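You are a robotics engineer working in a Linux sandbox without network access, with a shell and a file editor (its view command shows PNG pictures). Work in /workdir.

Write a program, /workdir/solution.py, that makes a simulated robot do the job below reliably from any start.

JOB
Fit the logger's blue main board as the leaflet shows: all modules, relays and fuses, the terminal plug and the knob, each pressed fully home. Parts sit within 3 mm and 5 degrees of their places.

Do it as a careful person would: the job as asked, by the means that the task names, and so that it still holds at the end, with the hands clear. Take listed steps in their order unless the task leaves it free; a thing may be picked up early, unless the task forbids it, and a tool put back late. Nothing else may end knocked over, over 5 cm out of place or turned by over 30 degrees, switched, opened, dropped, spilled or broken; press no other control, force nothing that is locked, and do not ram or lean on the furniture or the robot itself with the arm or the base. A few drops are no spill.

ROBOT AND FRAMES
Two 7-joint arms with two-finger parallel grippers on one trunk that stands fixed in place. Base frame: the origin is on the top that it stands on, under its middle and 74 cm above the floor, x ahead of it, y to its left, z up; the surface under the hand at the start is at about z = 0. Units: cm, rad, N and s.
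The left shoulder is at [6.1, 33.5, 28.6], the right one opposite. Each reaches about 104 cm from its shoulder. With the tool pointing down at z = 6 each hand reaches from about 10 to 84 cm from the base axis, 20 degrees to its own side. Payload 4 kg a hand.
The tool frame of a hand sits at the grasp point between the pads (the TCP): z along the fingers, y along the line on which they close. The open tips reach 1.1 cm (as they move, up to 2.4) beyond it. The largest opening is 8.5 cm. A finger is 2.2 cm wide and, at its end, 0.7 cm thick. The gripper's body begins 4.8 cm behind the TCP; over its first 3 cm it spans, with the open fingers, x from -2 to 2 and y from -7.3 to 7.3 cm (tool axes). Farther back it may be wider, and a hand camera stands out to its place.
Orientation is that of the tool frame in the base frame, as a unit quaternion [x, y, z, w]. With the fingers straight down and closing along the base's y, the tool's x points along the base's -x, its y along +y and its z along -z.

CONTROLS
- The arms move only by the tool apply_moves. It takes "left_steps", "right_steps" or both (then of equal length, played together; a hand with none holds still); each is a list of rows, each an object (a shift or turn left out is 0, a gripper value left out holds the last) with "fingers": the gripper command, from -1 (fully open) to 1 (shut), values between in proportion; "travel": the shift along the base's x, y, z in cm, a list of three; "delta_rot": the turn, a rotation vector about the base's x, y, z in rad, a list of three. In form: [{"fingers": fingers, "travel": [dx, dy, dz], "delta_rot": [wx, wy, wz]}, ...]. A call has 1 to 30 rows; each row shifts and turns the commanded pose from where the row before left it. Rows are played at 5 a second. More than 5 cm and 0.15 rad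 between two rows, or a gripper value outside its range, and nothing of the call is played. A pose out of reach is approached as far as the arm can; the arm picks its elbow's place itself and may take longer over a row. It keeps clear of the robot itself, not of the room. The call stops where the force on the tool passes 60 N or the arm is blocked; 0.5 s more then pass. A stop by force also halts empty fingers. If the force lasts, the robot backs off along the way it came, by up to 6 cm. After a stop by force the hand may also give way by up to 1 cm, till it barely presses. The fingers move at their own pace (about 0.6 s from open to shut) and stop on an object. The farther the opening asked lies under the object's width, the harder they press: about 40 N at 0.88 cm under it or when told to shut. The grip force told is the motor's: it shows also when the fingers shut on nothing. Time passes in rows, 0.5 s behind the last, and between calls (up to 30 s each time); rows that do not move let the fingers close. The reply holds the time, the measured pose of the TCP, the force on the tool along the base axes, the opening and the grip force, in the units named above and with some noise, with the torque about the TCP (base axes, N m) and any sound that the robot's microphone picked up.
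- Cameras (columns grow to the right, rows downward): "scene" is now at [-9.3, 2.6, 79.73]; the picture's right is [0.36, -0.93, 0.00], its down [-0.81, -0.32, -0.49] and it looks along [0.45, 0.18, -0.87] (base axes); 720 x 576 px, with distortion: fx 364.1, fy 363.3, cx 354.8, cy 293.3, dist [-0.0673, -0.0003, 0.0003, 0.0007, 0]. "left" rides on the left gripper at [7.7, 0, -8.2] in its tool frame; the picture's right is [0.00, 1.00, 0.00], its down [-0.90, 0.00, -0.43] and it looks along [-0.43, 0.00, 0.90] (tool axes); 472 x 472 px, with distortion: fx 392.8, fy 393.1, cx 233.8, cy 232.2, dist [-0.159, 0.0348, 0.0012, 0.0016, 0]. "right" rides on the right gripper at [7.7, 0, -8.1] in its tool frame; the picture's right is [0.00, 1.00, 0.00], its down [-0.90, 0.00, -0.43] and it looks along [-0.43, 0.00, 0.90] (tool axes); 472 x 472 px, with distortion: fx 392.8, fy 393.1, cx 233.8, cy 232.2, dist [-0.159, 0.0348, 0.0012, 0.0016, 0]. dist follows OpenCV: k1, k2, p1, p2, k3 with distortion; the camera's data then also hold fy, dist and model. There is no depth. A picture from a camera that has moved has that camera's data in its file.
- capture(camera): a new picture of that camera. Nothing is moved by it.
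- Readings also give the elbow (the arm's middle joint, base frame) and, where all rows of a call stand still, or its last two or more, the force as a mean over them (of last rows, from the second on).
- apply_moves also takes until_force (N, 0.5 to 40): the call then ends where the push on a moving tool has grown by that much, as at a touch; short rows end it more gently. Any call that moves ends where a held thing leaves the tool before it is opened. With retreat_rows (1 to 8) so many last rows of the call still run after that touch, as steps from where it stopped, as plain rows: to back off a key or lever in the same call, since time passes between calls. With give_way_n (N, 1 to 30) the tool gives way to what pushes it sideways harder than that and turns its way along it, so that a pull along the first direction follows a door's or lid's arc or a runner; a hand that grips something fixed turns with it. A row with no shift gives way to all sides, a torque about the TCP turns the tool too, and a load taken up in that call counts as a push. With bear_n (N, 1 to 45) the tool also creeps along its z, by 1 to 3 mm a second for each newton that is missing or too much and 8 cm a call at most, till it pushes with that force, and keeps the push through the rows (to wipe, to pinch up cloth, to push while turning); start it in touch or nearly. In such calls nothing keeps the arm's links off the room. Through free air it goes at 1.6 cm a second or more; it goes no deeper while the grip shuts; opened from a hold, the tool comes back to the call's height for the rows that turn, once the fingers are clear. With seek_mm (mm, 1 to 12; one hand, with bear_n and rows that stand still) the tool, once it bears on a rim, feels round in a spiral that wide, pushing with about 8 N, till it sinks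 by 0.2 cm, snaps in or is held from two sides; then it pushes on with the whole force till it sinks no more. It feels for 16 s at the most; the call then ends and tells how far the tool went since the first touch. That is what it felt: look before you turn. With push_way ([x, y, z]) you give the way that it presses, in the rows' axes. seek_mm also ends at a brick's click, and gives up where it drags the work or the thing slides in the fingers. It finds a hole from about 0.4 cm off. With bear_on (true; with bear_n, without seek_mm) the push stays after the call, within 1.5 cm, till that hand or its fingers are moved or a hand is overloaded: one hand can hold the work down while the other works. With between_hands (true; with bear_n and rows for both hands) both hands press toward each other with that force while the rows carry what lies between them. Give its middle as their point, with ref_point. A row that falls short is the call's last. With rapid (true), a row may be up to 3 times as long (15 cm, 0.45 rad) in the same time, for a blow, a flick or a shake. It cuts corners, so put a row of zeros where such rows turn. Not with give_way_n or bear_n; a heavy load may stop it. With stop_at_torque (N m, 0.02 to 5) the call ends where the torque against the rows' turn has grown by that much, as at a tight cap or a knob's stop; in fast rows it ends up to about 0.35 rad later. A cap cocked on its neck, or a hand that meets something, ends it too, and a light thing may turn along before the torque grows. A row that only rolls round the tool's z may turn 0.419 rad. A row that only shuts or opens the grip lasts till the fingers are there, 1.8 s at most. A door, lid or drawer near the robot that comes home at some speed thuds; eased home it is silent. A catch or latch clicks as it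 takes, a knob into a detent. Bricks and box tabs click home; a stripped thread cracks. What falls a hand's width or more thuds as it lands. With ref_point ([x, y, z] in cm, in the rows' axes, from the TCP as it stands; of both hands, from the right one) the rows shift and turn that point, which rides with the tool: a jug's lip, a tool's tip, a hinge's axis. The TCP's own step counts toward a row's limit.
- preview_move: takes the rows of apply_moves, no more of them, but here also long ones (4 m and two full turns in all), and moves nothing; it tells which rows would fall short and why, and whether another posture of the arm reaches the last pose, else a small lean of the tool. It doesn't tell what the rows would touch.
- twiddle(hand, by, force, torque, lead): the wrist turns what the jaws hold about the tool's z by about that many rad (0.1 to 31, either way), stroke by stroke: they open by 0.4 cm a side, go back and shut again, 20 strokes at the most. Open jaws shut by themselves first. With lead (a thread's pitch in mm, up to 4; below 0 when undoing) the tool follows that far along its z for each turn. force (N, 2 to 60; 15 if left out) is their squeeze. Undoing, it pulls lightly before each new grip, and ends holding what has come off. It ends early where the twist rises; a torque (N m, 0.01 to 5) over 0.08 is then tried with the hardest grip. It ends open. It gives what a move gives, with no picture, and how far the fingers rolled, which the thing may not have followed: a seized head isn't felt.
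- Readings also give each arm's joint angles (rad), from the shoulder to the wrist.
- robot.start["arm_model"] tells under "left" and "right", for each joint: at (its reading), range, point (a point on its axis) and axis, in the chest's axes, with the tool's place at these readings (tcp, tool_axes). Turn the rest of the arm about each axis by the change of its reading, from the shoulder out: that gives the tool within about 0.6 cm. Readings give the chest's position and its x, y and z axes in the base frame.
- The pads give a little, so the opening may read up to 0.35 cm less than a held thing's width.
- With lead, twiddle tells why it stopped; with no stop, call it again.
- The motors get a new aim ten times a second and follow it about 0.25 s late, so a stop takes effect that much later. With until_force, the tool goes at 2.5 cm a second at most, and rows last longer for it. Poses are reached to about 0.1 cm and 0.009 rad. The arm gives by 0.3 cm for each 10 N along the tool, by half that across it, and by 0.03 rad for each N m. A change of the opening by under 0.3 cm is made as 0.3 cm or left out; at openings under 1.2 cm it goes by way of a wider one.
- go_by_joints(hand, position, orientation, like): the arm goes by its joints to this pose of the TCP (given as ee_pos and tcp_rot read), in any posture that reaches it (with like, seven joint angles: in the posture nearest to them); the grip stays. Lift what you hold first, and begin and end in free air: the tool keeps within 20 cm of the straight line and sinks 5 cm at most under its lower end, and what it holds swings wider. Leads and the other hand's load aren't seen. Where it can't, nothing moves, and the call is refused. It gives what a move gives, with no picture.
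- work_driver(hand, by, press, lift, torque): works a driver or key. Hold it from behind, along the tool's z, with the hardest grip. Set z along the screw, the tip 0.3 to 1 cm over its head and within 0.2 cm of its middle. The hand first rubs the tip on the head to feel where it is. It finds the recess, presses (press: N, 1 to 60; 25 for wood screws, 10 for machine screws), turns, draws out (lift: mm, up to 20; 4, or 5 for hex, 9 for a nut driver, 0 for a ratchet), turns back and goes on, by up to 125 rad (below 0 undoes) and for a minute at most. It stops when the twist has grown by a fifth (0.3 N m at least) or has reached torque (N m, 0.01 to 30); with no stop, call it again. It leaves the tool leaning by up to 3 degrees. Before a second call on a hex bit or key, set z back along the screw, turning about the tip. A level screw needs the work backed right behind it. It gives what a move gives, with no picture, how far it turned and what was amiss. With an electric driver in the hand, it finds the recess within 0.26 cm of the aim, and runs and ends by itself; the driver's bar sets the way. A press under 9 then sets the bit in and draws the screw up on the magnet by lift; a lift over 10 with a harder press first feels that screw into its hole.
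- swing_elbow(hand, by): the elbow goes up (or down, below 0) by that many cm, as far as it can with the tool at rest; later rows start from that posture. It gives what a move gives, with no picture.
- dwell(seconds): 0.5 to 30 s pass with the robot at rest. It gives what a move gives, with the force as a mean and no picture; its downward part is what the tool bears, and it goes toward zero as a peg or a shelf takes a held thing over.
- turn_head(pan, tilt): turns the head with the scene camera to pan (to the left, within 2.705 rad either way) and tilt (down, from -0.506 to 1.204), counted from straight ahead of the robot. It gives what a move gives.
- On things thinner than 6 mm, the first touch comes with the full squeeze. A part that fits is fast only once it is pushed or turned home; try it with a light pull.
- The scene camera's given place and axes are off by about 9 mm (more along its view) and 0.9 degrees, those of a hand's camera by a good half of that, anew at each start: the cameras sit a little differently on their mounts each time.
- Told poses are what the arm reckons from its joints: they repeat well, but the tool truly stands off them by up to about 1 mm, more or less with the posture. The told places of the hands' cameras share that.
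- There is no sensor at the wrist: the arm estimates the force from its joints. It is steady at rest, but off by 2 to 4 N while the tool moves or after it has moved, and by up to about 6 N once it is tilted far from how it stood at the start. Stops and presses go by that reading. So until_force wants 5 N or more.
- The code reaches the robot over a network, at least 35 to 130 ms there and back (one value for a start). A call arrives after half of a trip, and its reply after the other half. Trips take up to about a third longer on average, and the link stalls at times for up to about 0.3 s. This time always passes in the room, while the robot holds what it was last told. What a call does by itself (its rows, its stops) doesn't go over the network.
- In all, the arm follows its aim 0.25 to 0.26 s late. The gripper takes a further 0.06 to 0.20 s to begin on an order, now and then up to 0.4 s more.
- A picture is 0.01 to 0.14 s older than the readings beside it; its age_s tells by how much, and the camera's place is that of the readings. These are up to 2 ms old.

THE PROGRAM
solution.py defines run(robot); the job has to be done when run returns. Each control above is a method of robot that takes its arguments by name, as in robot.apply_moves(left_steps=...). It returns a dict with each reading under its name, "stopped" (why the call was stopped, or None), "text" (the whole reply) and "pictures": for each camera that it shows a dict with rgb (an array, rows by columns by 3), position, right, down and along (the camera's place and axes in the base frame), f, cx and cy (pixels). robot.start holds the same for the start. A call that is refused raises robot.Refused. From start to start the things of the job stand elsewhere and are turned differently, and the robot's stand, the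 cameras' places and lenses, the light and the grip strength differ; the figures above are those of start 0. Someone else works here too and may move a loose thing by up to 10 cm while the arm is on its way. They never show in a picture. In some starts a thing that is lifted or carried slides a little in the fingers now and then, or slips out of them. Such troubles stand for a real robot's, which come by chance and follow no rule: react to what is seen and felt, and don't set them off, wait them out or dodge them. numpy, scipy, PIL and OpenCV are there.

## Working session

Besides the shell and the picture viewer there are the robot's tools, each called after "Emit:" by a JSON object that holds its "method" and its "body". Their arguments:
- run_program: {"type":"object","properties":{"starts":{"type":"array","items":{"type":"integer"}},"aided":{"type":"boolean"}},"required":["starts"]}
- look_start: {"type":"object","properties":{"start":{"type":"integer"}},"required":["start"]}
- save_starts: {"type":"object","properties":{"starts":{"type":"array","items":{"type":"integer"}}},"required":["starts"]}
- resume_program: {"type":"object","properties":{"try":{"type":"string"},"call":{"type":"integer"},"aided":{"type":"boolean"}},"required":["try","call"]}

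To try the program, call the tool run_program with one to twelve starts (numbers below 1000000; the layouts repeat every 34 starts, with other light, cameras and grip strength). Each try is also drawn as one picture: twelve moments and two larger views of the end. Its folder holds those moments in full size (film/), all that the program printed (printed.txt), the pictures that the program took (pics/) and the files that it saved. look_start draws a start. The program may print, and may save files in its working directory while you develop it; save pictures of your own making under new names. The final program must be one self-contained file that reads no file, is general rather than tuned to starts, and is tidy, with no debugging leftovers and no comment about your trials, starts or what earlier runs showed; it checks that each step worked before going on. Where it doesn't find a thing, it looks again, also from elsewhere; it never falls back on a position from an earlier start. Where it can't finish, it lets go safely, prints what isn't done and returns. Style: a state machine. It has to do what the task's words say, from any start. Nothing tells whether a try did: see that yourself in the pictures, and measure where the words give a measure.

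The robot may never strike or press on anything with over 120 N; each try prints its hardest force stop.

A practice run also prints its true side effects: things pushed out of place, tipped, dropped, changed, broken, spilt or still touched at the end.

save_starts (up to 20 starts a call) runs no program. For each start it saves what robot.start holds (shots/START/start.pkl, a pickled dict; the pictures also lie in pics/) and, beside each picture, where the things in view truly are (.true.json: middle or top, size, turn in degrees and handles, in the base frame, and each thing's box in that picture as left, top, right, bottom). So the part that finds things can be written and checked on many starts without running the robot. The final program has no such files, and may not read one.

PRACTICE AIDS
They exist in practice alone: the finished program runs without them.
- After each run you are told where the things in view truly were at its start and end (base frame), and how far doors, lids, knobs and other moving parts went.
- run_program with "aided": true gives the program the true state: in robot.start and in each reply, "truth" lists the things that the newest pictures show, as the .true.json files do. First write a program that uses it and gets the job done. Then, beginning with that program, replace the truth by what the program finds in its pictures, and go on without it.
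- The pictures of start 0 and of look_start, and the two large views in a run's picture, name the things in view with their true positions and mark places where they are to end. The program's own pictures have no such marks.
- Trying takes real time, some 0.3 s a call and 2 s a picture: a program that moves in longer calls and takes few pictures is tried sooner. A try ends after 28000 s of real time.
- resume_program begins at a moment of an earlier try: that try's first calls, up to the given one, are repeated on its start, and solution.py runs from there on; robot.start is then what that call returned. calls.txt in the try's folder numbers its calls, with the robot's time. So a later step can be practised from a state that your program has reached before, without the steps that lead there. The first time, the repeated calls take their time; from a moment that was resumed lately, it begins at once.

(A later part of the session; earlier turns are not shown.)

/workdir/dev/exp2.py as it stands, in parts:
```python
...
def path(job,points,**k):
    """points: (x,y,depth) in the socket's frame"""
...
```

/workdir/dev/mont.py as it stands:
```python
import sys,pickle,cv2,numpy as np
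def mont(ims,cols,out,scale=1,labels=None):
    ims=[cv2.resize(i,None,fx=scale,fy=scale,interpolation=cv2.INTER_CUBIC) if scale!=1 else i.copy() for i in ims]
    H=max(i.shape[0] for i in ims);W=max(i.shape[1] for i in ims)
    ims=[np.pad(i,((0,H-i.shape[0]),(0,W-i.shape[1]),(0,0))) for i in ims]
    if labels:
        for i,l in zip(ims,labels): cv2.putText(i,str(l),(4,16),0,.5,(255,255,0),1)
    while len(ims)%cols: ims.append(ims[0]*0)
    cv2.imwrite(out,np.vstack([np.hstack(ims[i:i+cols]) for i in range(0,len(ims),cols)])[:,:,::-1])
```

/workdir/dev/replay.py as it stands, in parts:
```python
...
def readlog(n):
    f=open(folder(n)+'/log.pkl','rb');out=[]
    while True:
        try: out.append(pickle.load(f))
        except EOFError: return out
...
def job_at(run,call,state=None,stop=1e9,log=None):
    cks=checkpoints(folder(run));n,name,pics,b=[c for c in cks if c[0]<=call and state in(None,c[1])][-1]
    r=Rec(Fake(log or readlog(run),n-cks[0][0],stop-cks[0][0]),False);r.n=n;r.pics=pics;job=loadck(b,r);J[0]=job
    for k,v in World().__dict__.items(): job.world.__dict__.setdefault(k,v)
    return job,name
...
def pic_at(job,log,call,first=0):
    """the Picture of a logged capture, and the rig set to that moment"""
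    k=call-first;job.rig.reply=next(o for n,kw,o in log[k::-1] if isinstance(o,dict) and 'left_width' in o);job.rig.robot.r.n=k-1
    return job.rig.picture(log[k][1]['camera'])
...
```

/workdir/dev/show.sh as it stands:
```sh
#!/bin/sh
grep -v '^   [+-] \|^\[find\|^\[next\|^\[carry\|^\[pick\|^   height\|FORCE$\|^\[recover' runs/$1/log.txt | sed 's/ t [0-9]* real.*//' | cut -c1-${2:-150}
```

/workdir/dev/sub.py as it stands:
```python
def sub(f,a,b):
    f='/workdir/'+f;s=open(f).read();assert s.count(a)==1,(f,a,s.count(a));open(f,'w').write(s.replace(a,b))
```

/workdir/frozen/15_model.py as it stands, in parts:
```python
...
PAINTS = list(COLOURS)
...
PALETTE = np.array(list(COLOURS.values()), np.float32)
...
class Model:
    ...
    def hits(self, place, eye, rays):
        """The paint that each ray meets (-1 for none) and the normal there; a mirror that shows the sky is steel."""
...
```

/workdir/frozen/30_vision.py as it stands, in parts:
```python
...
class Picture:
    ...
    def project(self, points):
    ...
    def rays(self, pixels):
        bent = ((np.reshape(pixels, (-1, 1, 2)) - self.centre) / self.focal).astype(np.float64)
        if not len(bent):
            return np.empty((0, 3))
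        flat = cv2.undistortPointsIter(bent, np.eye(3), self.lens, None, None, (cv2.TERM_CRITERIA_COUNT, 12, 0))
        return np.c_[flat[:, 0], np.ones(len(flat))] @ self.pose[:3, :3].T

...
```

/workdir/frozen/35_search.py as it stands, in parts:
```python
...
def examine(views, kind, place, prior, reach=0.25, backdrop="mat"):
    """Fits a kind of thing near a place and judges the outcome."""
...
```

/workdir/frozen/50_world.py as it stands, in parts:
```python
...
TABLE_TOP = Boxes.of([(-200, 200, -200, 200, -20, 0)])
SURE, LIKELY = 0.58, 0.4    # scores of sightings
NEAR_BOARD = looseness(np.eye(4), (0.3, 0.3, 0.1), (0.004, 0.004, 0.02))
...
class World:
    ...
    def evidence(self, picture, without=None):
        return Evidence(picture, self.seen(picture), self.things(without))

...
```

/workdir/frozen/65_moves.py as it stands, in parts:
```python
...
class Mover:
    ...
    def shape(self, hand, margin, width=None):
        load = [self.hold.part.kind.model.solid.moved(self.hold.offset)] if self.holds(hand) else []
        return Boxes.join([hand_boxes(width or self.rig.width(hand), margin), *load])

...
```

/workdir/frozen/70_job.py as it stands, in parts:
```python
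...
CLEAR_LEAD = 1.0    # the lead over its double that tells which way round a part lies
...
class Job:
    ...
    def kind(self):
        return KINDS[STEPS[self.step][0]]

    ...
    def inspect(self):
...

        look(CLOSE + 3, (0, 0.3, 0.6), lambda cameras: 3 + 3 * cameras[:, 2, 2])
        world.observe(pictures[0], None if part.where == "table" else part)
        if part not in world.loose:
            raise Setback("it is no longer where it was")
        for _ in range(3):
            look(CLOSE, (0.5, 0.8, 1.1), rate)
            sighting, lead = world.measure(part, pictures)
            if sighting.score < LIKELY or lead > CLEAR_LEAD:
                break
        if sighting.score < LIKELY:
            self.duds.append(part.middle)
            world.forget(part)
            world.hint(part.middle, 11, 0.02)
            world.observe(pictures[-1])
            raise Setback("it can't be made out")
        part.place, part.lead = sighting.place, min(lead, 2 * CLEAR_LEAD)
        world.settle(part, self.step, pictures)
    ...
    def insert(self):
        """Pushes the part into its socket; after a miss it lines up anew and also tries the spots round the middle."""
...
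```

```bash
cd /workdir; for r in 36 40 41; do echo "=== $r"; grep -B10 -A12 "SETBACK in pick" runs/040_start$r/log.txt | sed 's/ t [0-9]* real.*//' | cut -c1-170; done
```

```text
=== 36
[inspect] step 4 #312 pic 312
   measure relay (36.88 -11.85 0.95 y-30.9 t89.3) g67.1 q0.89 s0.64 n346 sc0.77 lead 3.13 TRUE d[-0.11 -0.11 -0.12] y-31 t90 pic 318
   settle table (36.88 -11.83 1.06 y-29.9 t90.0)  TRUE d[-0.09 -0.11 -0.04] y-31 t90
[plan] step 4 #318 pic 318
   plan left w2.78 45l>45h board (22.37 -17.19 2.01 y-91.1 t0.0) cost 6.5
[approach] step 4 #319 pic 319
   confirm True (37.07 -11.64 0.91 y-30.3 t90.0)  TRUE d[ 0.09  0.09 -0.19] y-31 t90 pic 326
[pick] step 4 #329 pic 326
     #330 shut w 2.79 F [0.5, 0.5, 0.5]
   gripped [-0.03 -0.01 -0.01  0.02  0.09 -0.02] sup 0.27 n 40 marks 132 pic 331 TRUE d[ 0.06  0.12 -0.16] y-31/-30 t90/90
  !! SETBACK in pick step 4 #332: the fingers did not close on the part as planned
Setback (relay): the fingers did not close on the part as planned.
[recover] step 4 #332 pic 331
[overlook] step 4 #333 pic 331
[find] step 4 #337 pic 337
[inspect] step 4 #337 pic 337
   measure relay (36.98 -11.74 0.68 y-30.3 t89.4) g52.3 q0.74 s0.67 n303 sc0.71 lead 4.52 TRUE d[-0.   -0.01 -0.4 ] y-31 t90 pic 345
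   settle table (36.92 -11.81 1.07 y-30.2 t90.0)  TRUE d[-0.05 -0.08 -0.03] y-31 t90
[plan] step 4 #345 pic 345
   plan left w2.78 45h>45l board (22.37 -17.19 2.01 y-91.1 t0.0) cost 6.6
[approach] step 4 #346 pic 346
   confirm True (36.94 -11.75 1.15 y-30.8 t90.0)  TRUE d[-0.05 -0.02  0.05] y-31 t90 pic 350
[pick] step 4 #353 pic 350
=== 40
   measure relay (19.33 -43.26 1.06 y-140.6 t90.3) g65.9 q0.89 s0.64 n333 sc0.77 lead 3.32 TRUE d[-0.    0.14 -0.05] y-141 t90 pic 314
   settle table (19.32 -43.25 1.06 y-141.0 t90.0)  TRUE d[ 0.    0.15 -0.04] y-141 t90
[plan] step 4 #314 pic 314
   plan None
   tumble right w2.78 rough 0 30l>30l (27.37 -44.37 1.08 y-135.0 t90.0) fall 0.0 lands 90
[approach] step 4 #315 pic 315
   confirm True (19.31 -43.19 0.97 y-140.4 t90.0)  TRUE d[-0.02  0.2  -0.13] y-141 t90 pic 320
[pick] step 4 #323 pic 320
     #324 shut w 0.00 F [0.7, 0.5, 1.8]
   gripped [-0.    0.14  0.    0.38 -0.    0.06] sup 0.03 n 4 marks 13 pic 325 TRUE d[ 6.56  1.8  -0.13] y-137/-141 t90/90
  !! SETBACK in pick step 4 #326: the fingers did not close on the part as planned
Setback (relay): the fingers did not close on the part as planned.
[recover] step 4 #326 pic 325
[overlook] step 4 #327 pic 325
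[find] step 4 #330 pic 330
[inspect] step 4 #330 pic 330
   + relay (12.75 -44.90 1.08 y-137.2 t90.0) TRUE d[ 0.04  0.12 -0.02] y-137 t90 pic 335
   - relay (19.31 -43.19 0.97 y-140.4 t90.0) TRUE d[ 6.68  1.9  -0.13] y-137 t90 pic 335
  !! SETBACK in inspect step 4 #335: it is no longer where it was
Setback (relay): it is no longer where it was.
[recover] step 4 #335 pic 335
[overlook] step 4 #335 pic 335
[find] step 4 #339 pic 339
=== 41
[inspect] step 9 #754 pic 754
   measure knob (31.94 -20.95 -0.15 y4.8 t0.6) g15.9 q0.63 s0.67 n181 sc0.65 lead 1.29 TRUE d[ 0.03 -0.16 -0.21] y172 t0 pic 763
   settle table (31.87 -20.84 -0.00 y65.2 t0.0)  TRUE d[-0.03 -0.04 -0.05] y172 t0
[plan] step 9 #763 pic 763
   plan left w2.02 0>0 board (22.43 -9.72 3.01 y-90.0 t0.0) cost 2.4
[approach] step 9 #764 pic 764
   confirm True (31.87 -20.81 0.01 y64.5 t0.0)  TRUE d[-0.03 -0.01 -0.04] y172 t0 pic 771
[pick] step 9 #774 pic 771
     #775 shut w 2.00 F [1.4, -1.6, -0.1]
   gripped [ 0.11  0.01  0.02 -0.23 -0.03 -0.03] sup 0.29 n 24 marks 76 pic 776 TRUE d[ 0.02 -0.01 -0.07] y172/65 t0/0
  !! SETBACK in pick step 9 #777: the fingers did not close on the part as planned
Setback (knob): the fingers did not close on the part as planned.
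[recover] step 9 #777 pic 776
[overlook] step 9 #778 pic 776
[find] step 9 #782 pic 782
[inspect] step 9 #782 pic 782
   measure knob (31.80 -20.91 -0.10 y-154.3 t0.9) g16.4 q0.65 s0.69 n186 sc0.67 lead 1.50 TRUE d[-0.09 -0.02 -0.15] y172 t0 pic 790
   settle table (31.91 -20.90 0.00 y103.8 t0.0)  TRUE d[ 0.01 -0.   -0.05] y172 t0
[plan] step 9 #790 pic 790
   plan right w2.02 5l>5l board (22.43 -9.72 3.01 y-90.0 t0.0) cost 2.4
[approach] step 9 #791 pic 791
   confirm True (31.84 -20.94 -0.03 y112.4 t0.0)  TRUE d[-0.06 -0.04 -0.08] y172 t0 pic 795
[pick] step 9 #798 pic 795
```

```bash
cd /workdir; grep -n "controller" runs/040_start36/log.txt | head; cat > /tmp/v.py <<'EOF'
import sys;sys.path.insert(0,'/workdir/dev')
from replay import *
log=readlog('40_36')
ims=[];lab=[]
for k,(n,kw,o) in enumerate(log):
    if n=='capture' and kw['camera']!='scene' and (154<k<178 or k in (326,331)): ims.append(np.clip(o['pictures'][kw['camera']]['rgb']*1.15,0,255).astype(np.uint8));lab.append(str(k))
log=readlog('40_41')
for k in (776,): ims.append(np.clip(log[k][2]['pictures']['left']['rgb']*1.15,0,255).astype(np.uint8));lab.append(str(k))
mont(ims,4,'/workdir/viz/a.png',.8,lab)
EOF
python3 /tmp/v.py
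```

```text
26:   + controller (11.34 21.85 -0.00 y-136.7 t0.0) TRUE d[-0.06 -0.05 -0.03] y-137 t0 pic 74
66:   measure controller (11.39 21.88 -0.15 y-136.1 t0.2) g20.0 q0.19 s0.56 n574 sc0.38 lead 4.04 TRUE d[-0.01 -0.01 -0.17] y-137 t0 pic 162
68:Setback (controller): it can't be made out.
72:   + controller (11.44 21.82 -0.00 y-136.7 t0.0) TRUE d[ 0.04 -0.08 -0.03] y-137 t0 pic 169
74:   measure controller (11.41 21.87 -0.13 y-136.5 t0.1) g23.0 q0.21 s0.72 n616 sc0.46 lead 8.30 TRUE d[ 0.01 -0.03 -0.15] y-137 t0 pic 177
```

View /workdir/viz/a.png

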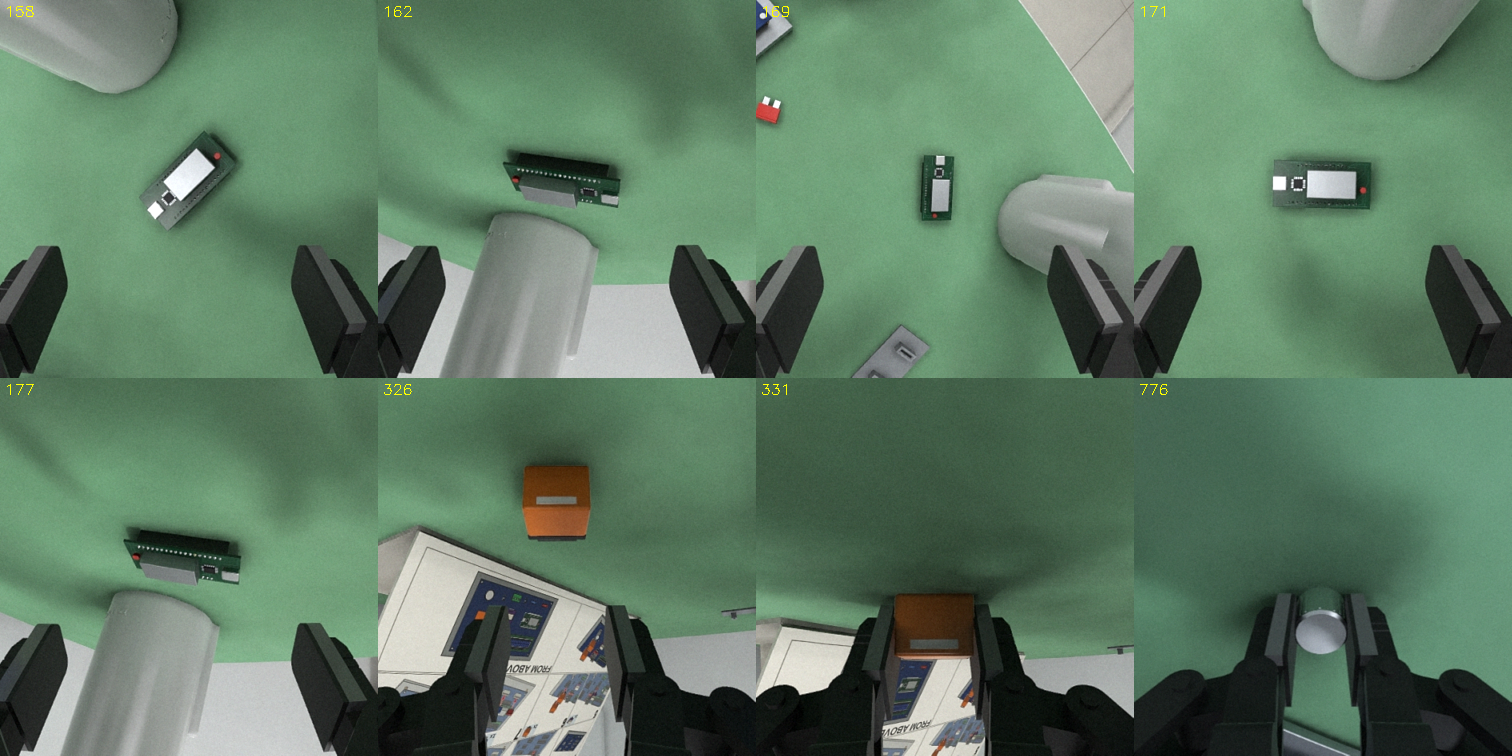

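```bash
cd /workdir; cat > /tmp/v.py <<'EOF'
import sys;sys.path.insert(0,'/workdir/dev')
from replay import *
log=readlog('40_36')
job,name=job_at('40_36',177,'plan',log=log)
w=job.world;part=job.part;ims=[]
for k in (158,162,169,171,177):
    p=pic_at(job,log,k);v=w.evidence(p,part)
    s=examine([v],part.kind,part.place,ON_TABLE);print(k,sg(s),p.gain)
    m=part.kind.model;P=s.place
    c=p.project(part.middle).astype(int);h=100
    px=np.stack(np.meshgrid(np.arange(c[0]-h,c[0]+h),np.arange(c[1]-h,c[1]+h)),-1)
    paints=m.hits(P,p.eye,p.rays(px))[0].reshape(px.shape[:2]);ev=np.zeros(paints.shape)
    for q in m.palette:
        e=v.of(q)[px[...,1],px[...,0]];ev[paints==q]=e[paints==q];print('   ',PAINTS[q],(paints==q).sum(),'%.2f'%e[paints==q].mean() if (paints==q).any() else '',np.median(p.smooth[px[...,1],px[...,0]][paints==q],0) if (paints==q).any() else '',PALETTE[q])
    a=np.clip(p.rgb[px[...,1],px[...,0]],0,255).astype(np.uint8);b=np.stack([-ev.clip(-3,0)*85,ev.clip(0,3)*85,v.strange[px[...,1],px[...,0]]*85*(paints<0)],-1).astype(np.uint8)
    ims.append(np.vstack([a,b]))
cv2.imwrite('/workdir/viz/a.png',cv2.resize(np.hstack(ims),None,fx=1.5,fy=1.5)[...,::-1])
EOF
OMP_NUM_THREADS=1 python3 /tmp/v.py; sed -n 1,40p src/15_model.py; grep -n "GLOSSY" src/*.py
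```

```text
158 g19.3 q0.35 s0.34 n184 sc0.35 [1.09 1.09 1.02]
    black 59 -2.69 [36.52 53.45 37.79] [42. 43. 43.]
    steel 2637 2.82 [217.12 221.03 210.46] [132. 134. 129.]
    pine 3874 -0.24 [68.55 84.43 68.9 ] [25. 52. 33.]
    red 56 2.98 [136.49  71.06  62.12] [178.  52.  44.]
    solder 442 2.39 [69.9  80.88 69.5 ] [100. 105.  98.]
162 g0.1 q-0.10 s0.64 n303 sc0.15 [1.17 1.16 1.08]
    black 1806 -1.94 [14.69 22.24 15.23] [42. 43. 43.]
    steel 2808 0.14 [ 99.81 114.75  99.07] [132. 134. 129.]
    pine 2584 1.14 [36.68 63.19 43.79] [25. 52. 33.]
    red 69 1.03 [83.57 52.3  39.61] [178.  52.  44.]
    solder 233 0.49 [76.35 95.33 79.36] [100. 105.  98.]
169 g30.8 q0.55 s0.82 n419 sc0.69 [1.01 1.01 0.94]
    black 114 -2.95 [25.65 43.76 28.05] [42. 43. 43.]
    steel 1142 2.51 [146.09 150.36 142.07] [132. 134. 129.]
    pine 1717 1.71 [34.56 62.32 42.53] [25. 52. 33.]
    red 21 2.74 [102.01  54.76  45.62] [178.  52.  44.]
    solder 187 -1.31 [48.93 70.71 54.22] [100. 105.  98.]
171 g21.6 q0.39 s0.69 n260 sc0.54 [1.05 1.05 0.98]
    black 0   [42. 43. 43.]
    steel 2464 3.00 [182.72 186.33 177.48] [132. 134. 129.]
    pine 4226 0.28 [55.89 74.19 57.95] [25. 52. 33.]
    red 43 3.00 [142.31  62.33  54.12] [178.  52.  44.]
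    solder 459 -0.59 [49.89 67.07 52.85] [100. 105.  98.]
177 g0.4 q-0.09 s0.69 n326 sc0.16 [1.14 1.13 1.06]
    black 1796 -1.95 [14.77 22.17 15.  ] [42. 43. 43.]
    steel 2824 0.09 [101.01 113.92  99.02] [132. 134. 129.]
    pine 2612 1.22 [36.33 62.04 43.25] [25. 52. 33.]
    red 68 1.36 [92.7  54.74 42.73] [178.  52.  44.]
    solder 234 0.75 [ 84.12 101.81  84.82] [100. 105.  98.]
# ---------------------------------------------------------------------------- box models

# Colours as they show in a picture that is balanced on the table's mat.
COLOURS = {
    "mat": (100, 140, 100), "black": (42, 43, 43), "hole": (6, 7, 7), "steel": (132, 134, 129),
    "white": (195, 193, 178), "board": (18, 42, 86), "laminate": (26, 68, 36), "pine": (25, 52, 33),
    "screen": (62, 87, 163), "red": (178, 52, 44), "wine": (95, 24, 18), "violet": (62, 32, 78),
    "orange": (205, 104, 30), "green": (55, 130, 66), "blue": (45, 95, 180), "navy": (20, 34, 58),
    "grey": (111, 114, 108), "solder": (100, 105, 98), "mirror": (130, 188, 134),
}
PAINTS = list(COLOURS)
DULL_PAINTS = ("black", "hole", "mirror", "solder", "navy")
GLOSSY_PAINTS = ("red", "orange", "green", "blue")
PALETTE = np.array(list(COLOURS.values()), np.float32)
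MIRROR, STEEL = PAINTS.index("mirror"), PAINTS.index("steel")


def block(paint, x, y, length, depth, low, high):
    return paint, Boxes([(x, y, (low + high) / 2)], [np.eye(3)], [(length / 2, depth / 2, (high - low) / 2)])


def drum(paint, x, y, diameter, low, high, count=4):
    """An upright cylinder, as the union of slats turned about its axis."""
    half_angle = np.pi / 2 / count
    radius = diameter / 2 / np.sqrt(np.sinc(1 / count))
    half = (radius * np.cos(half_angle), radius * np.sin(half_angle), (high - low) / 2)
    return paint, Boxes([(x, y, (low + high) / 2)] * count,
                        [turn(EZ * 2 * half_angle * k) for k in range(count)], [half] * count)


class Model:
    """A rigid thing made of painted boxes, with points along its edges: at a spacing, but no more than most."""

    def __init__(self, pieces, spacing=0.12, most=100):
        self.pieces = pieces
        self.boxes = Boxes.join(boxes for _, boxes in pieces)
        self.paints = np.concatenate([[PAINTS.index(paint)] * len(boxes) for paint, boxes in pieces])
        self.palette = np.unique([*self.paints, *[STEEL] * (MIRROR in self.paints)])
        corners = self.boxes.corners().reshape(-1, 3)
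        self.low, self.high = corners.min(0), corners.max(0)
src/15_model.py:13:GLOSSY_PAINTS = ("red", "orange", "green", "blue")
src/35_search.py:24:    if PAINTS[paint] in GLOSSY_PAINTS:
```

View /workdir/viz/a.png

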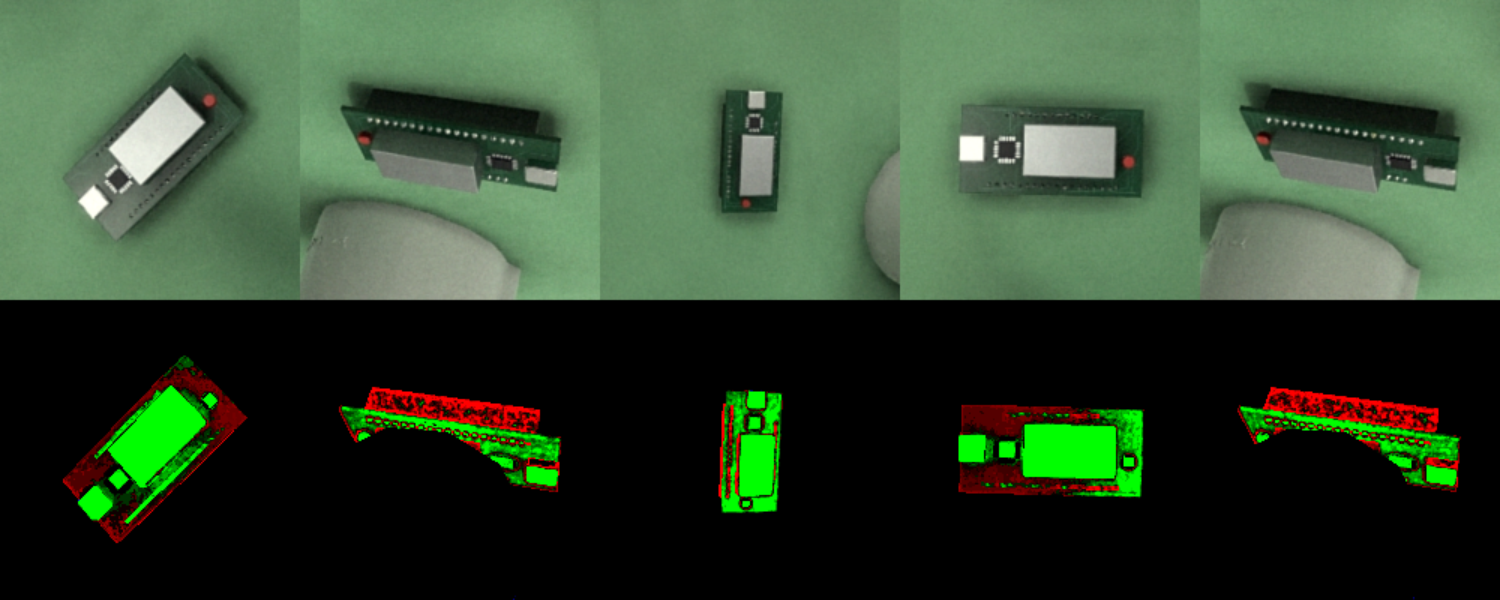

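```bash
cd /workdir; cat > /tmp/e.py <<'EOF'
import sys;sys.path.insert(0,'dev')
from sub import sub
sub('src/70_job.py','''            if sighting.score < LIKELY or lead > CLEAR_LEAD:
''','''            if sighting.score < POSSIBLE or (sighting.score > LIKELY and lead > CLEAR_LEAD):
''')
sub('src/50_world.py','''SURE, LIKELY = 0.58, 0.4    # scores''','''SURE, LIKELY, POSSIBLE = 0.58, 0.4, 0.22    # scores''')
EOF
python3 /tmp/e.py; awk '/^\[next_step\] step 6/,/^\[next_step\] step 7/' runs/040_start47/log.txt | sed 's/ t [0-9]* real.*//' | grep -v "FORCE$\|^\[find\|^\[recover\|^\[overl" | cut -c1-170
```

```text
[next_step] step 6 #474 pic 474
[inspect] step 7 #477 pic 477
   measure blue fuse (16.92 41.62 0.11 y-25.8 t89.3) g15.0 q0.95 s0.86 n291 sc0.90 lead inf TRUE d[ 0.11 -0.13 -0.08] y-26 t88 pic 486
   settle table (16.91 41.62 0.16 y-26.5 t88.4)  TRUE d[ 0.09 -0.13 -0.01] y-26 t88
[plan] step 7 #486 pic 486
   plan left w1.80 27l>27l table (26.00 24.05 0.19 y180.0 t88.4) cost 6.0
[approach] step 7 #487 pic 487
   confirm True (16.92 41.68 0.17 y-26.6 t88.4)  TRUE d[ 0.09 -0.07 -0.  ] y-26 t88 pic 490
[pick] step 7 #493 pic 490
     #494 shut w 0.00 F [0.8, 1.0, 1.1]
   gripped [-0.01 -0.08 -0.   -0.06  0.   -0.18] sup 0.43 n 36 marks 50 pic 495 TRUE d[6.14 1.64 0.12] y-11/-27 t88/88
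  !! SETBACK in pick step 7 #496: the fingers did not close on the part as planned
Setback (blue fuse): the fingers did not close on the part as planned.
[inspect] step 7 #500 pic 500
   + blue fuse (10.56 39.99 0.19 y-11.6 t88.4) TRUE d[ 0.07 -0.14  0.01] y-11 t88 pic 505
   - blue fuse (16.92 41.68 0.17 y-26.6 t88.4) TRUE d[ 6.19  1.63 -0.  ] y-11 t88 pic 505
  !! SETBACK in inspect step 7 #505: it is no longer where it was
Setback (blue fuse): it is no longer where it was.
[inspect] step 7 #509 pic 509
   measure blue fuse (10.51 40.05 0.07 y-11.0 t87.9) g14.2 q0.90 s0.84 n289 sc0.87 lead inf TRUE d[ 0.03 -0.08 -0.1 ] y-11 t88 pic 518
   settle table (10.53 40.07 0.19 y-11.3 t88.4)  TRUE d[ 0.05 -0.06  0.01] y-11 t88
[plan] step 7 #518 pic 518
   plan None
   tumble left w1.92 rough 1 40l>40l (26.67 25.67 0.19 y-45.0 t88.4) fall 0.0 lands 88
[approach] step 7 #519 pic 519
   confirm True (10.52 40.15 0.18 y-11.7 t88.4)  TRUE d[0.03 0.02 0.01] y-11 t88 pic 523
[pick] step 7 #526 pic 523
     #527 shut w 1.73 F [1.0, 1.7, 4.1]
   gripped [ 0.03 -0.05  0.01  0.44 -0.01 -0.69] sup 0.70 n 54 marks 69 pic 528 TRUE d[-0.02  0.05  0.01] y-6/-12 t88/88
[carry] step 7 #529 pic 528
[set_down] step 7 #531 pic 528
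   held [-0.03  0.05  0.09  0.04 -1.75 -0.03] sup 0.82 n 55 pic 532 TRUE d[ 0.05 -0.07 -0.07] y-39/-45 t88/87
     #533 rel [-0.02  1.77  0.12  0.05  0.11  0.08] F [1.8, 1.5, 1.6] w 1.73 8N
     #534 rel [0.01 0.31 0.03 0.05 0.11 0.08] F [1.2, 1.3, -0.6] w 1.73 8N
     #535 rel [ 0.03  0.05 -0.    0.05  0.11  0.08] F [0.8, 1.6, 0.9] w 1.73 5N
[inspect] step 7 #537 pic 532
   measure blue fuse (26.69 25.61 0.08 y-39.9 t88.5) g14.9 q0.96 s0.92 n266 sc0.94 lead inf TRUE d[ 0.08 -0.12 -0.09] y-39 t88 pic 548
   settle table (26.69 25.62 0.18 y-39.0 t88.4)  TRUE d[ 0.09 -0.12  0.  ] y-39 t88
[plan] step 7 #548 pic 548
   plan right w1.80 3h>3h table (16.95 19.00 0.19 y-90.0 t88.4) cost 4.5
[approach] step 7 #549 pic 549
   confirm True (26.65 25.72 0.19 y-39.3 t88.4)  TRUE d[ 0.05 -0.02  0.02] y-39 t88 pic 557
[pick] step 7 #560 pic 557
     #561 shut w 1.84 F [0.3, 0.4, 2.9]
   gripped [-0.03  0.09 -0.01  0.13 -0.   -0.04] sup 0.80 n 87 marks 103 pic 562 TRUE d[ 0.08 -0.08 -0.06] y-39/-39 t88/88
[carry] step 7 #563 pic 562
[set_down] step 7 #565 pic 562
   held [-0.17 -0.04  0.29 -0.18 -1.17  0.19] sup 0.79 n 80 pic 566 TRUE d[-0.21 -0.02 -0.33] y-90/-90 t88/87
     #567 rel [ 0.01  1.79  0.27 -0.15 -0.05  0.16] F [0.7, 0.5, 2.0] w 1.84 8N
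     #568 rel [ 0.04  0.29 -0.01 -0.15 -0.05  0.16] F [1.1, 1.0, 2.3] w 1.84 8N
     #569 rel [ 0.04 -0.17 -0.01 -0.15 -0.05  0.16] F [1.7, 1.0, 2.0] w 1.84 5N
[inspect] step 7 #571 pic 566
   measure blue fuse (17.21 18.95 0.13 y-89.4 t87.6) g16.6 q0.98 s0.89 n304 sc0.93 lead inf TRUE d[ 0.06 -0.06 -0.03] y-90 t88 pic 578
   settle table (17.22 18.95 0.18 y-89.4 t88.4)  TRUE d[ 0.07 -0.06  0.  ] y-90 t88
[plan] step 7 #578 pic 578
   plan right w1.80 58h>30l board (24.55 11.94 2.11 y-155.6 t0.0) cost 7.6
[approach] step 7 #579 pic 579
   confirm True (17.24 18.91 0.20 y-90.0 t88.4)  TRUE d[ 0.09 -0.09  0.03] y-90 t88 pic 589
[pick] step 7 #592 pic 589
     #593 shut w 1.87 F [2.6, 1.2, 3.3]
   gripped [ 0.02  0.1   0.02 -0.03  0.01  0.04] sup 0.96 n 96 marks 99 pic 594 TRUE d[ 0.12 -0.13 -0.05] y-90/-90 t88/88
[carry] step 7 #595 pic 594
  !! SETBACK in carry step 7 #595: no route for the arm
Setback (blue fuse): no route for the arm.
[carry] step 7 #597 pic 597
     #608 go_by_joints STOP stopped (right hand): the held thing left the tool; the commanded pose is now the measured one
     #608 heard thud
  !! SETBACK in carry step 7 #608: it has slipped out of the fingers
Setback (blue fuse): it has slipped out of the fingers.
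   changes [[34.7, 31.4, 0.8]] pic 611
   + blue fuse (34.51 29.72 0.90 y83.2 t88.1) TRUE d[ 0.03 -0.23  0.03] y-99 t88 pic 614
[inspect] step 7 #614 pic 614
   measure blue fuse (34.53 29.87 0.78 y76.2 t87.6) g7.5 q0.85 s0.81 n206 sc0.83 lead inf TRUE d[ 0.07 -0.09 -0.08] y-99 t88 pic 620
   settle table (34.57 29.92 0.90 y81.3 t88.1)  TRUE d[ 0.11 -0.04  0.03] y-99 t88
[plan] step 7 #620 pic 620
   plan left w0.44 43l>45h board (24.55 11.94 2.11 y-155.6 t0.0) cost 5.4
[approach] step 7 #621 pic 621
   confirm True (34.54 30.03 0.89 y80.7 t88.1)  TRUE d[0.1  0.07 0.02] y-99 t88 pic 624
[pick] step 7 #627 pic 624
     #628 shut w 0.54 F [-0.7, 0.1, -0.2]
   gripped [ 0.  0.  0. -0. -0.  0.] sup 0.33 n 2 marks 2 pic 629 TRUE d[0.   0.07 0.02] y-130/81 t88/88
  !! SETBACK in pick step 7 #630: the fingers did not close on the part as planned
Setback (blue fuse): the fingers did not close on the part as planned.
   changes [[34.7, 31.4, 0.8]] pic 634
[inspect] step 7 #634 pic 634
   measure blue fuse (34.68 29.77 0.76 y78.9 t88.2) g7.1 q0.90 s0.77 n192 sc0.84 lead inf TRUE d[ 0.09 -0.09 -0.11] y-97 t88 pic 644
   settle table (34.64 29.75 0.90 y82.6 t88.1)  TRUE d[ 0.06 -0.11  0.03] y-97 t88
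[plan] step 7 #644 pic 644
   plan left w0.44 53h>35l board (24.55 11.94 2.11 y-155.6 t0.0) cost 5.5
[approach] step 7 #645 pic 645
   confirm True (34.66 29.82 0.90 y82.8 t88.1)  TRUE d[ 0.08 -0.03  0.04] y-97 t88 pic 652
[pick] step 7 #655 pic 652
     #656 shut w 0.54 F [0.2, 0.2, 0.6]
   gripped [-0.01 -0.09 -0.01  0.46  0.   -0.41] sup 0.81 n 25 marks 34 pic 657 TRUE d[ 0.05 -0.03 -0.17] y98/89 t92/88
[carry] step 7 #658 pic 657
[watch] step 7 #662 pic 657
[line_up] step 7 #666 pic 657
   held [ 0.    0.06  0.   -0.02 -0.    0.04] sup 0.43 n 9 pic 667 TRUE d[-0.17 -0.04 -0.04] y24/-156 t4/0
   sight_board [-0.01  0.02 -0.04 -0.13 -0.21 -0.01] sup 0.63 n 893
   sight_board [-0.04 -0.09  0.01 -0.18  0.16 -0.16] sup 0.55 n 745
   watched [ 0.22  0.12 -0.06 -0.02  0.8   0.05] sup 0.82 n 95 pic 668 TRUE d[ 0.05 -0.01 -0.12] y24/-156 t4/1
     #669 rel [-0.01 -0.02  1.39  0.06  0.28  0.21] F [0.9, 0.6, 0.0] w 0.51 10N
   held [ 0.    0.05 -0.   -0.01  0.    0.02] sup 0.65 n 13 pic 670 TRUE d[ 0.1 -0.1 -0.1] y24/-155 t3/0
   sight_board [ 0.    0.06 -0.03 -0.04 -0.17 -0.  ] sup 0.63 n 594
   sight_board [-0.03 -0.09  0.01 -0.13  0.14 -0.17] sup 0.55 n 733
   watched [-0.03  0.05 -0.01 -0.    0.25 -0.01] sup 0.83 n 91 pic 671 TRUE d[ 0.08 -0.11 -0.17] y24/-155 t3/0
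     #672 rel [-0.03 -0.02  0.97 -0.09  0.04 -0.26] F [0.6, 0.8, -0.2] w 0.51 7N
[insert] step 7 #672 pic 671
     #673 heard snap
     #673 rel [-0.01 -0.05  0.09 -0.17 -0.32 -0.26] F [1.3, 1.2, 0.8] w 0.51 20N
[verify] step 7 #675 pic 671
   sight_board [-0.    0.06 -0.   -0.28 -0.11  0.06] sup 0.60 n 614
   height 7 0.00 0.00 g1.8 q0.23 s0.76 n92 sc0.48 | 0.00 g1.8 q0.23 s0.77 n93 sc0.48 | 0.48 g-0.6 q-0.10 s0.34 n53 sc0.12 pic 682
[next_step] step 7 #682 pic 682
```

```bash
cd /workdir; grep -B32 -A30 "SETBACK in insert" runs/040_start40/log.txt | sed 's/ t [0-9]* real.*//' | grep -v "FORCE$\|^\[find\|^\[recover\|^\[overl" | cut -c1-170
```

```text
[inspect] step 7 #605 pic 605
   measure blue fuse (19.03 36.61 0.09 y51.9 t88.9) g15.2 q0.92 s0.89 n281 sc0.90 lead inf TRUE d[-0.02  0.12 -0.09] y52 t88 pic 614
   settle table (19.05 36.58 0.18 y52.6 t88.4)  TRUE d[0.  0.1 0. ] y52 t88
[plan] step 7 #614 pic 614
   plan left w1.80 48h>40l board (27.09 -5.33 2.10 y-83.1 t0.0) cost 6.9
[approach] step 7 #615 pic 615
   confirm True (19.08 36.59 0.17 y51.8 t88.4)  TRUE d[0.02 0.1  0.  ] y52 t88 pic 620
[pick] step 7 #623 pic 620
     #624 shut w 1.92 F [0.2, -1.2, -0.4]
   gripped [-0.04  0.07 -0.04  0.42  0.   -0.53] sup 0.64 n 72 marks 94 pic 625 TRUE d[ 0.01  0.12 -0.08] y54/52 t90/88
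[carry] step 7 #626 pic 625
[watch] step 7 #632 pic 625
[line_up] step 7 #636 pic 625
   held [ 0.13 -0.02  0.01 -0.27 -0.86  0.34] sup 0.73 n 68 pic 637 TRUE d[ 0.06 -0.02 -0.14] y-81/-83 t2/1
   sight_board [ 0.05 -0.03 -0.03 -0.42 -0.2   0.16] sup 0.59 n 906
   sight_board [-0.14 -0.04  0.02 -0.2  -0.14 -0.03] sup 0.64 n 760
   watched [ 0.16 -0.02 -0.03 -0.26  3.26  0.32] sup 0.81 n 167 pic 638 TRUE d[ 0.1  -0.01 -0.12] y-81/-83 t2/3
     #639 rel [ 0.    0.03  1.39  0.07 -0.01 -0.19] F [0.3, 0.2, -2.5] w 1.88 10N
   held [-0.01  0.04 -0.   -0.06 -0.01  0.06] sup 0.73 n 64 pic 640 TRUE d[ 0.13 -0.02 -0.16] y-82/-83 t2/1
   sight_board [ 0.04 -0.02  0.01 -0.23 -0.16  0.08] sup 0.57 n 474
   sight_board [-0.14 -0.04  0.02 -0.15 -0.16 -0.03] sup 0.63 n 717
   watched [ 0.01  0.04 -0.03 -0.13 -0.02  0.04] sup 0.79 n 157 pic 641 TRUE d[ 0.15 -0.02 -0.15] y-82/-83 t2/0
     #642 rel [ 0.04 -0.05  0.94  0.24 -0.09 -0.05] F [0.5, -0.4, -1.5] w 1.88 7N
[insert] step 7 #642 pic 641
     #643 rel [ 0.05  0.13  0.1  -0.13 -0.16 -0.27] F [0.6, -1.0, -0.6] w 1.88 20N
   held [-0.    0.05 -0.   -0.    0.   -0.  ] sup 0.33 n 16 pic 644 TRUE d[ 0.15 -0.08 -0.62] y-83/-83 t13/0
   sight_board [-0.01 -0.06  0.04 -0.08 -0.22  0.14] sup 0.54 n 305
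   sight_board [-0.14 -0.04  0.02 -0.11 -0.19 -0.02] sup 0.63 n 692
   watched [ 0.1  -0.   -0.17 -0.    4.17  0.01] sup 0.38 n 36 pic 645 TRUE d[ 0.33 -0.01 -0.57] y-83/-83 t13/4
  !! SETBACK in insert step 7 #645: the part is not in the fingers as it should be
Setback (blue fuse): the part is not in the fingers as it should be.
   board ('(64.19 15.65 0.00 y-65.1 t0.0)', 'g394.9 q-0.37 s0.21 n356 sc-0.12', ' TRUE d[42.99 17.15  0.05] y97 t0')
[carry] step 7 #647 pic 647
[set_down] step 7 #655 pic 647
   held [ -0.59   0.04  -0.42  -0.05 -12.06   0.07] sup 0.76 n 47 pic 656 TRUE d[0.04 0.24 0.17] y136/135 t79/76
     #657 rel [-0.    1.82  0.16 -0.06  0.22 -0.16] F [-0.1, 1.5, -2.0] w 1.84 8N
     #658 rel [ 0.01  0.26 -0.05 -0.06  0.22 -0.16] F [-0.6, 1.2, -2.5] w 1.84 8N
     #659 rel [-0.02 -0.17 -0.04 -0.19  0.19 -0.11] F [0.7, 0.0, -2.0] w 1.84 5N
[inspect] step 7 #661 pic 656
   measure blue fuse (29.33 -21.79 0.07 y-43.3 t87.9) g14.9 q0.94 s0.89 n311 sc0.92 lead inf TRUE d[ 0.08  0.1  -0.1 ] y137 t88 pic 669
   settle table (29.29 -21.77 0.18 y-43.2 t88.4)  TRUE d[0.04 0.13 0.01] y137 t88
[plan] step 7 #669 pic 669
   plan right w1.80 48h>40l board (27.09 -5.33 2.10 y96.9 t0.0) cost 7.2
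[approach] step 7 #670 pic 670
   confirm True (29.19 -21.85 0.20 y-43.6 t88.4)  TRUE d[-0.06  0.03  0.03] y137 t88 pic 680
[pick] step 7 #683 pic 680
     #684 shut w 1.92 F [0.3, 0.8, 0.7]
   gripped [ 0.03  0.13  0.03 -0.49 -0.    0.42] sup 0.69 n 80 marks 111 pic 685 TRUE d[-0.02  0.13 -0.05] y133/-44 t89/88
[carry] step 7 #686 pic 685
[watch] step 7 #689 pic 685
[line_up] step 7 #692 pic 685
   held [-0.24 -0.21  0.4   0.06  0.26 -0.04] sup 0.90 n 85 pic 693 TRUE d[-0.48  0.03 -0.16] y-85/97 t3/1
   sight_board [ 0.02  0.05  0.02 -0.53 -0.26 -0.06] sup 0.62 n 868
   sight_board [ 0.   -0.07 -0.02 -0.33 -0.1   0.27] sup 0.74 n 1213
   watched [ 0.09 -0.17  0.08  0.05 -0.62 -0.03] sup 0.77 n 163 pic 694 TRUE d[-0.02  0.04 -0.12] y-85/97 t3/1
     #695 rel [ 0.01  0.01  1.33  0.27  0.26 -0.01] F [0.1, -0.6, -0.2] w 1.92 10N
   held [-0.01  0.   -0.01  0.06  0.02 -0.05] sup 0.81 n 76 pic 696 TRUE d[-0.01  0.06 -0.06] y-85/97 t3/0
   sight_board [ 0.01  0.09  0.08 -0.21 -0.19 -0.12] sup 0.60 n 468
```

```bash
cd /workdir; sed -n 150,338p src/40_arm.py
```

```text
        return ((self.shoulder[2] + self.upper - elbow) * 0.04 + 4 * np.maximum(0.2 - self.slack(q), 0)
                + 0.6 * np.maximum(np.abs(q[:, 4]) - 1.6, 0) + 4 * np.maximum(0.35 - np.abs(q[:, 5]), 0)
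                + 2 * np.maximum(0.6 - q[:, 3], 0))


class Space:
    """What one arm has to keep clear of: boxes for the room, balls for the rest of the robot."""

    ARM_MARGIN, BODY_MARGIN = 1.2, 0.8

    def __init__(self, chain, boxes, balls):
        self.chain, self.boxes = chain, boxes
        self.balls = np.vstack([balls, HEAD])
        self.large = boxes[boxes.corners()[:, :, 2].max(1) > 6]

    def hand_gap(self, tools, shape, enough=1.0):
        """For each tool pose, how far boxes in the tool frame stay from everything (at most enough)."""
        tools = np.reshape(tools, (-1, 4, 4))
        rotations, origins = tools[:, :3, :3], tools[:, :3, 3]
        gap = self.boxes.clearance(tools, shape, enough)
        balls = np.vstack([self.balls, self.chain.column])
        local = (balls[:, :3] - origins[:, None]) @ rotations
        which, ball = np.nonzero(np.linalg.norm(local + 8 * EZ, axis=2) < 16 + balls[:, 3])
        if len(which):
            np.minimum.at(gap, which, shape.distance(local[which, ball]).min(1) - balls[ball, 3] - self.BODY_MARGIN)
        return gap

    def arm_gap(self, q, shape):
        """For each posture, how far the links stay from everything, and the hand from its own arm."""
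        places, _, tools = self.chain.forward(q)
        middles, radii = self.chain.balls(places), LIMBS[:, 3]
        moving = middles[:, 2:]
        room = np.minimum(self.large.distance(moving.reshape(-1, 3)).min(1, initial=np.inf).reshape(len(places), -1),
                          moving[:, :, 2] - 3)
        gaps = [room - radii[2:] - self.ARM_MARGIN]
        for mine, size, theirs, other in ((middles, radii, self.balls[None, :, :3], self.balls[:, 3]),
                                          (middles[:, WRIST], radii[WRIST], self.chain.column[None, :, :3], 4.9),
                                          (middles[:, WRIST], radii[WRIST], middles[:, UPPER_ARM], radii[UPPER_ARM])):
            square = ((mine ** 2).sum(2)[:, :, None] + (theirs ** 2).sum(2)[:, None]
                      - 2 * mine @ theirs.transpose(0, 2, 1))
            gaps.append((np.sqrt(np.abs(square)) - other).min(2) - size - self.ARM_MARGIN)
        local = (middles[:, UPPER_ARM] - places[:, 7:]) @ tools[:, :3, :3]
        gaps.append(shape.distance(local.reshape(-1, 3)).min(1).reshape(len(places), -1)
                    - radii[UPPER_ARM] - self.BODY_MARGIN)
        return np.hstack(gaps).min(1)

    def gap(self, q, shape):
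        """For each posture, the least gap of hand and links (at most 1)."""
        return np.minimum(self.arm_gap(q, shape) + 0.7, self.hand_gap(self.chain.forward(q)[2], shape))

    def postures(self, tools, shape):
        """Postures at the first tool pose from which the arm can pass on to the others, with their strain."""
        first = self.chain.postures(tools[0])
        q, cost = first, np.zeros(len(first))
        for index, tool in enumerate(tools):
            if not len(q):
                break
            good = np.ones(len(q), bool)
            if index:
                after, good = self.chain.refine(q, tool)
                q, good = after, good & (np.abs(after - q).max(1) < 0.7)
            gap = self.arm_gap(q, shape)
            good &= gap > 0
            cost = np.maximum(cost, self.chain.strain(q) + 0.3 * np.maximum(3 - gap, 0))
            first, q, cost = first[good], q[good], cost[good]
        return first, cost


def effort(a, b):
    """The cost of going from postures to others."""
    return np.abs(a - b) @ (0.2, 0.2, 0.2, 0.1, 0.2, 0.25, 0.08)


def between(a, b, step):
    count = int(np.ceil(np.abs(b - a).max() / step)) + 1
    return np.linspace(a, b, max(count, 2))


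class Router:
    """Finds joint waypoints from one posture to another that keep the hand between a floor and a ceiling."""

    ROOM = 0.8

    def __init__(self, space, shape, start, goal, floor, ceiling=np.inf):
        self.space, self.chain, self.shape, self.floor, self.ceiling = space, space.chain, shape, floor, ceiling
        self.ends = np.array([start, goal])
        self.wanting = np.maximum(self.ROOM + 0.1 - space.gap(self.ends, shape), 0)
        self.end_heights = shape.bottoms(self.chain.forward(self.ends)[2])

    def passable(self, q):
        """Postures need height and room all round, but near either end no more than that end has."""
        away = np.abs(q[:, None] - self.ends).max(2)
        needed = self.ROOM - (self.wanting * (1.3 - away / (0.2 + 0.1 * self.wanting)).clip(0, 1)).max(1)
        floor = np.minimum(self.floor, (self.end_heights - 1 + 5 * away).min(1))
        places, _, tools = self.chain.forward(q)
        heights, upright = self.shape.bottoms(tools), (self.chain.elbow_lift(places) > 1) | (away.min(1) < 0.3)
        return (self.space.gap(q, self.shape) > needed) & (floor < heights) & (heights < self.ceiling) & upright

    def clear(self, a, b):
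        line = between(a, b, 0.03)[1:]
        return self.passable(line[len(line) // 2 % 6::6]).all() and self.passable(line).all() \
            if len(line) > 6 else self.passable(line).all()

    def route(self, patience=400):
        """The waypoints after the start, or None."""
        start, goal = self.ends
        path = [start, goal] if self.clear(start, goal) else self.arch(start, goal) or self.grow(start, goal, patience)
        return path and self.shorten(path)[1:]

    def arch(self, start, goal):
        """Lets the tool travel straight, rising on the way only as far as it has to."""
        line = between(start, goal, 0.2)
        line = np.linspace(start, goal, max(len(line), 7))
        share = np.linspace(0, 1, len(line))[:, None]
        tools = self.chain.forward(line)[2]
        straight = tools[0, :3, 3] + share * (tools[-1, :3, 3] - tools[0, :3, 3])
        for height in (0, 2, 5, 10, 20, 32):
            tools[:, :3, 3] = straight + height * EZ * np.minimum(4 * np.minimum(share, 1 - share), 1)
            q, arrived = self.chain.refine(line, tools, 6)
            path = [start, *q[1:-1][arrived[1:-1]], goal]
            if self.passable(np.array(path[1:])).all() and all(self.clear(*leg) for leg in zip(path, path[1:])):
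                return path
        return None

    def grow(self, start, goal, patience):
        """Two random trees that grow toward each other."""
        trees = [([start], [None]), ([goal], [None])]
        for round_ in range(patience):
            spread = 0.3 + 1.2 * round_ / patience
            aim = start + RANDOM.random(7) * (goal - start) + RANDOM.normal(0, spread, 7)
            aim = np.clip(aim, self.chain.low + 2 * JOINT_MARGIN, self.chain.high - 2 * JOINT_MARGIN)
            tip = self.extend(trees[round_ % 2], aim, 0.6)
            if tip is not None:
                other = self.extend(trees[1 - round_ % 2], tip, np.inf)
                if other is not None and np.allclose(tip, other):
                    return self.branch(trees[0])[::-1] + self.branch(trees[1])[1:]
        return None

    def extend(self, tree, aim, longest):
        nodes, parents = tree
        nearest = int(np.linalg.norm(np.array(nodes) - aim, axis=1).argmin())
        way = aim - nodes[nearest]
        line = between(nodes[nearest], nodes[nearest] + way * min(1, longest / max(np.abs(way).max(), 1e-9)), 0.04)[1:]
        done = 0
        while done < len(line):
            good = np.logical_and.accumulate(self.passable(line[done:done + 16]))
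            done += good.sum()
            if not good.all():
                break
        if done < min(3, len(line)):
            return None
        nodes.append(line[done - 1])
        parents.append(nearest)
        return nodes[-1]

    @staticmethod
    def branch(tree):
        nodes, parents = tree
        index, out = len(nodes) - 1, []
        while index is not None:
            out.append(nodes[index])
            index = parents[index]
        return out

    def shorten(self, path):
        out, at = [path[0]], 0
        while at < len(path) - 1:
            at = next((k for k in range(len(path) - 1, at + 1, -1) if self.clear(path[at], path[k])), at + 1)
            out.append(path[at])
        return out


def arm_balls(chain, q):
    """Balls that cover a whole arm with its hand."""
    places, _, tools = chain.forward(q)
    return np.vstack([np.c_[chain.balls(places)[0], LIMBS[:, 3]], chain.column,
                      [(*carry(tools[0], (2, 0, -10)), 10.5), (*carry(tools[0], (0, 0, -2)), 7.0)]])


def parked(space):
    """A posture high up and out of the other arm's way, or None."""
    chain = space.chain
    q = np.array([(swing, lean, 0, bend, 0, 1.5, 0) for swing in np.linspace(-1.2, 1.2, 13)
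                  for lean in (0.12, 0.3) for bend in (0.5, 0.8)])
    tools, shape = chain.forward(q)[2], hand_boxes(FULL_OPENING, 3.0)
    outward = (tools[:, 1, 3] - chain.shoulder[1]) * np.sign(chain.shoulder[1])
    cost = np.abs(outward - 25) + 30 * q[:, 1] - 5 * q[:, 3] + 10 * np.maximum(2 - space.arm_gap(q, shape), 0)
    good = space.gap(q, shape) > 0.7
    return q[good][cost[good].argmin()] if good.any() else None
```

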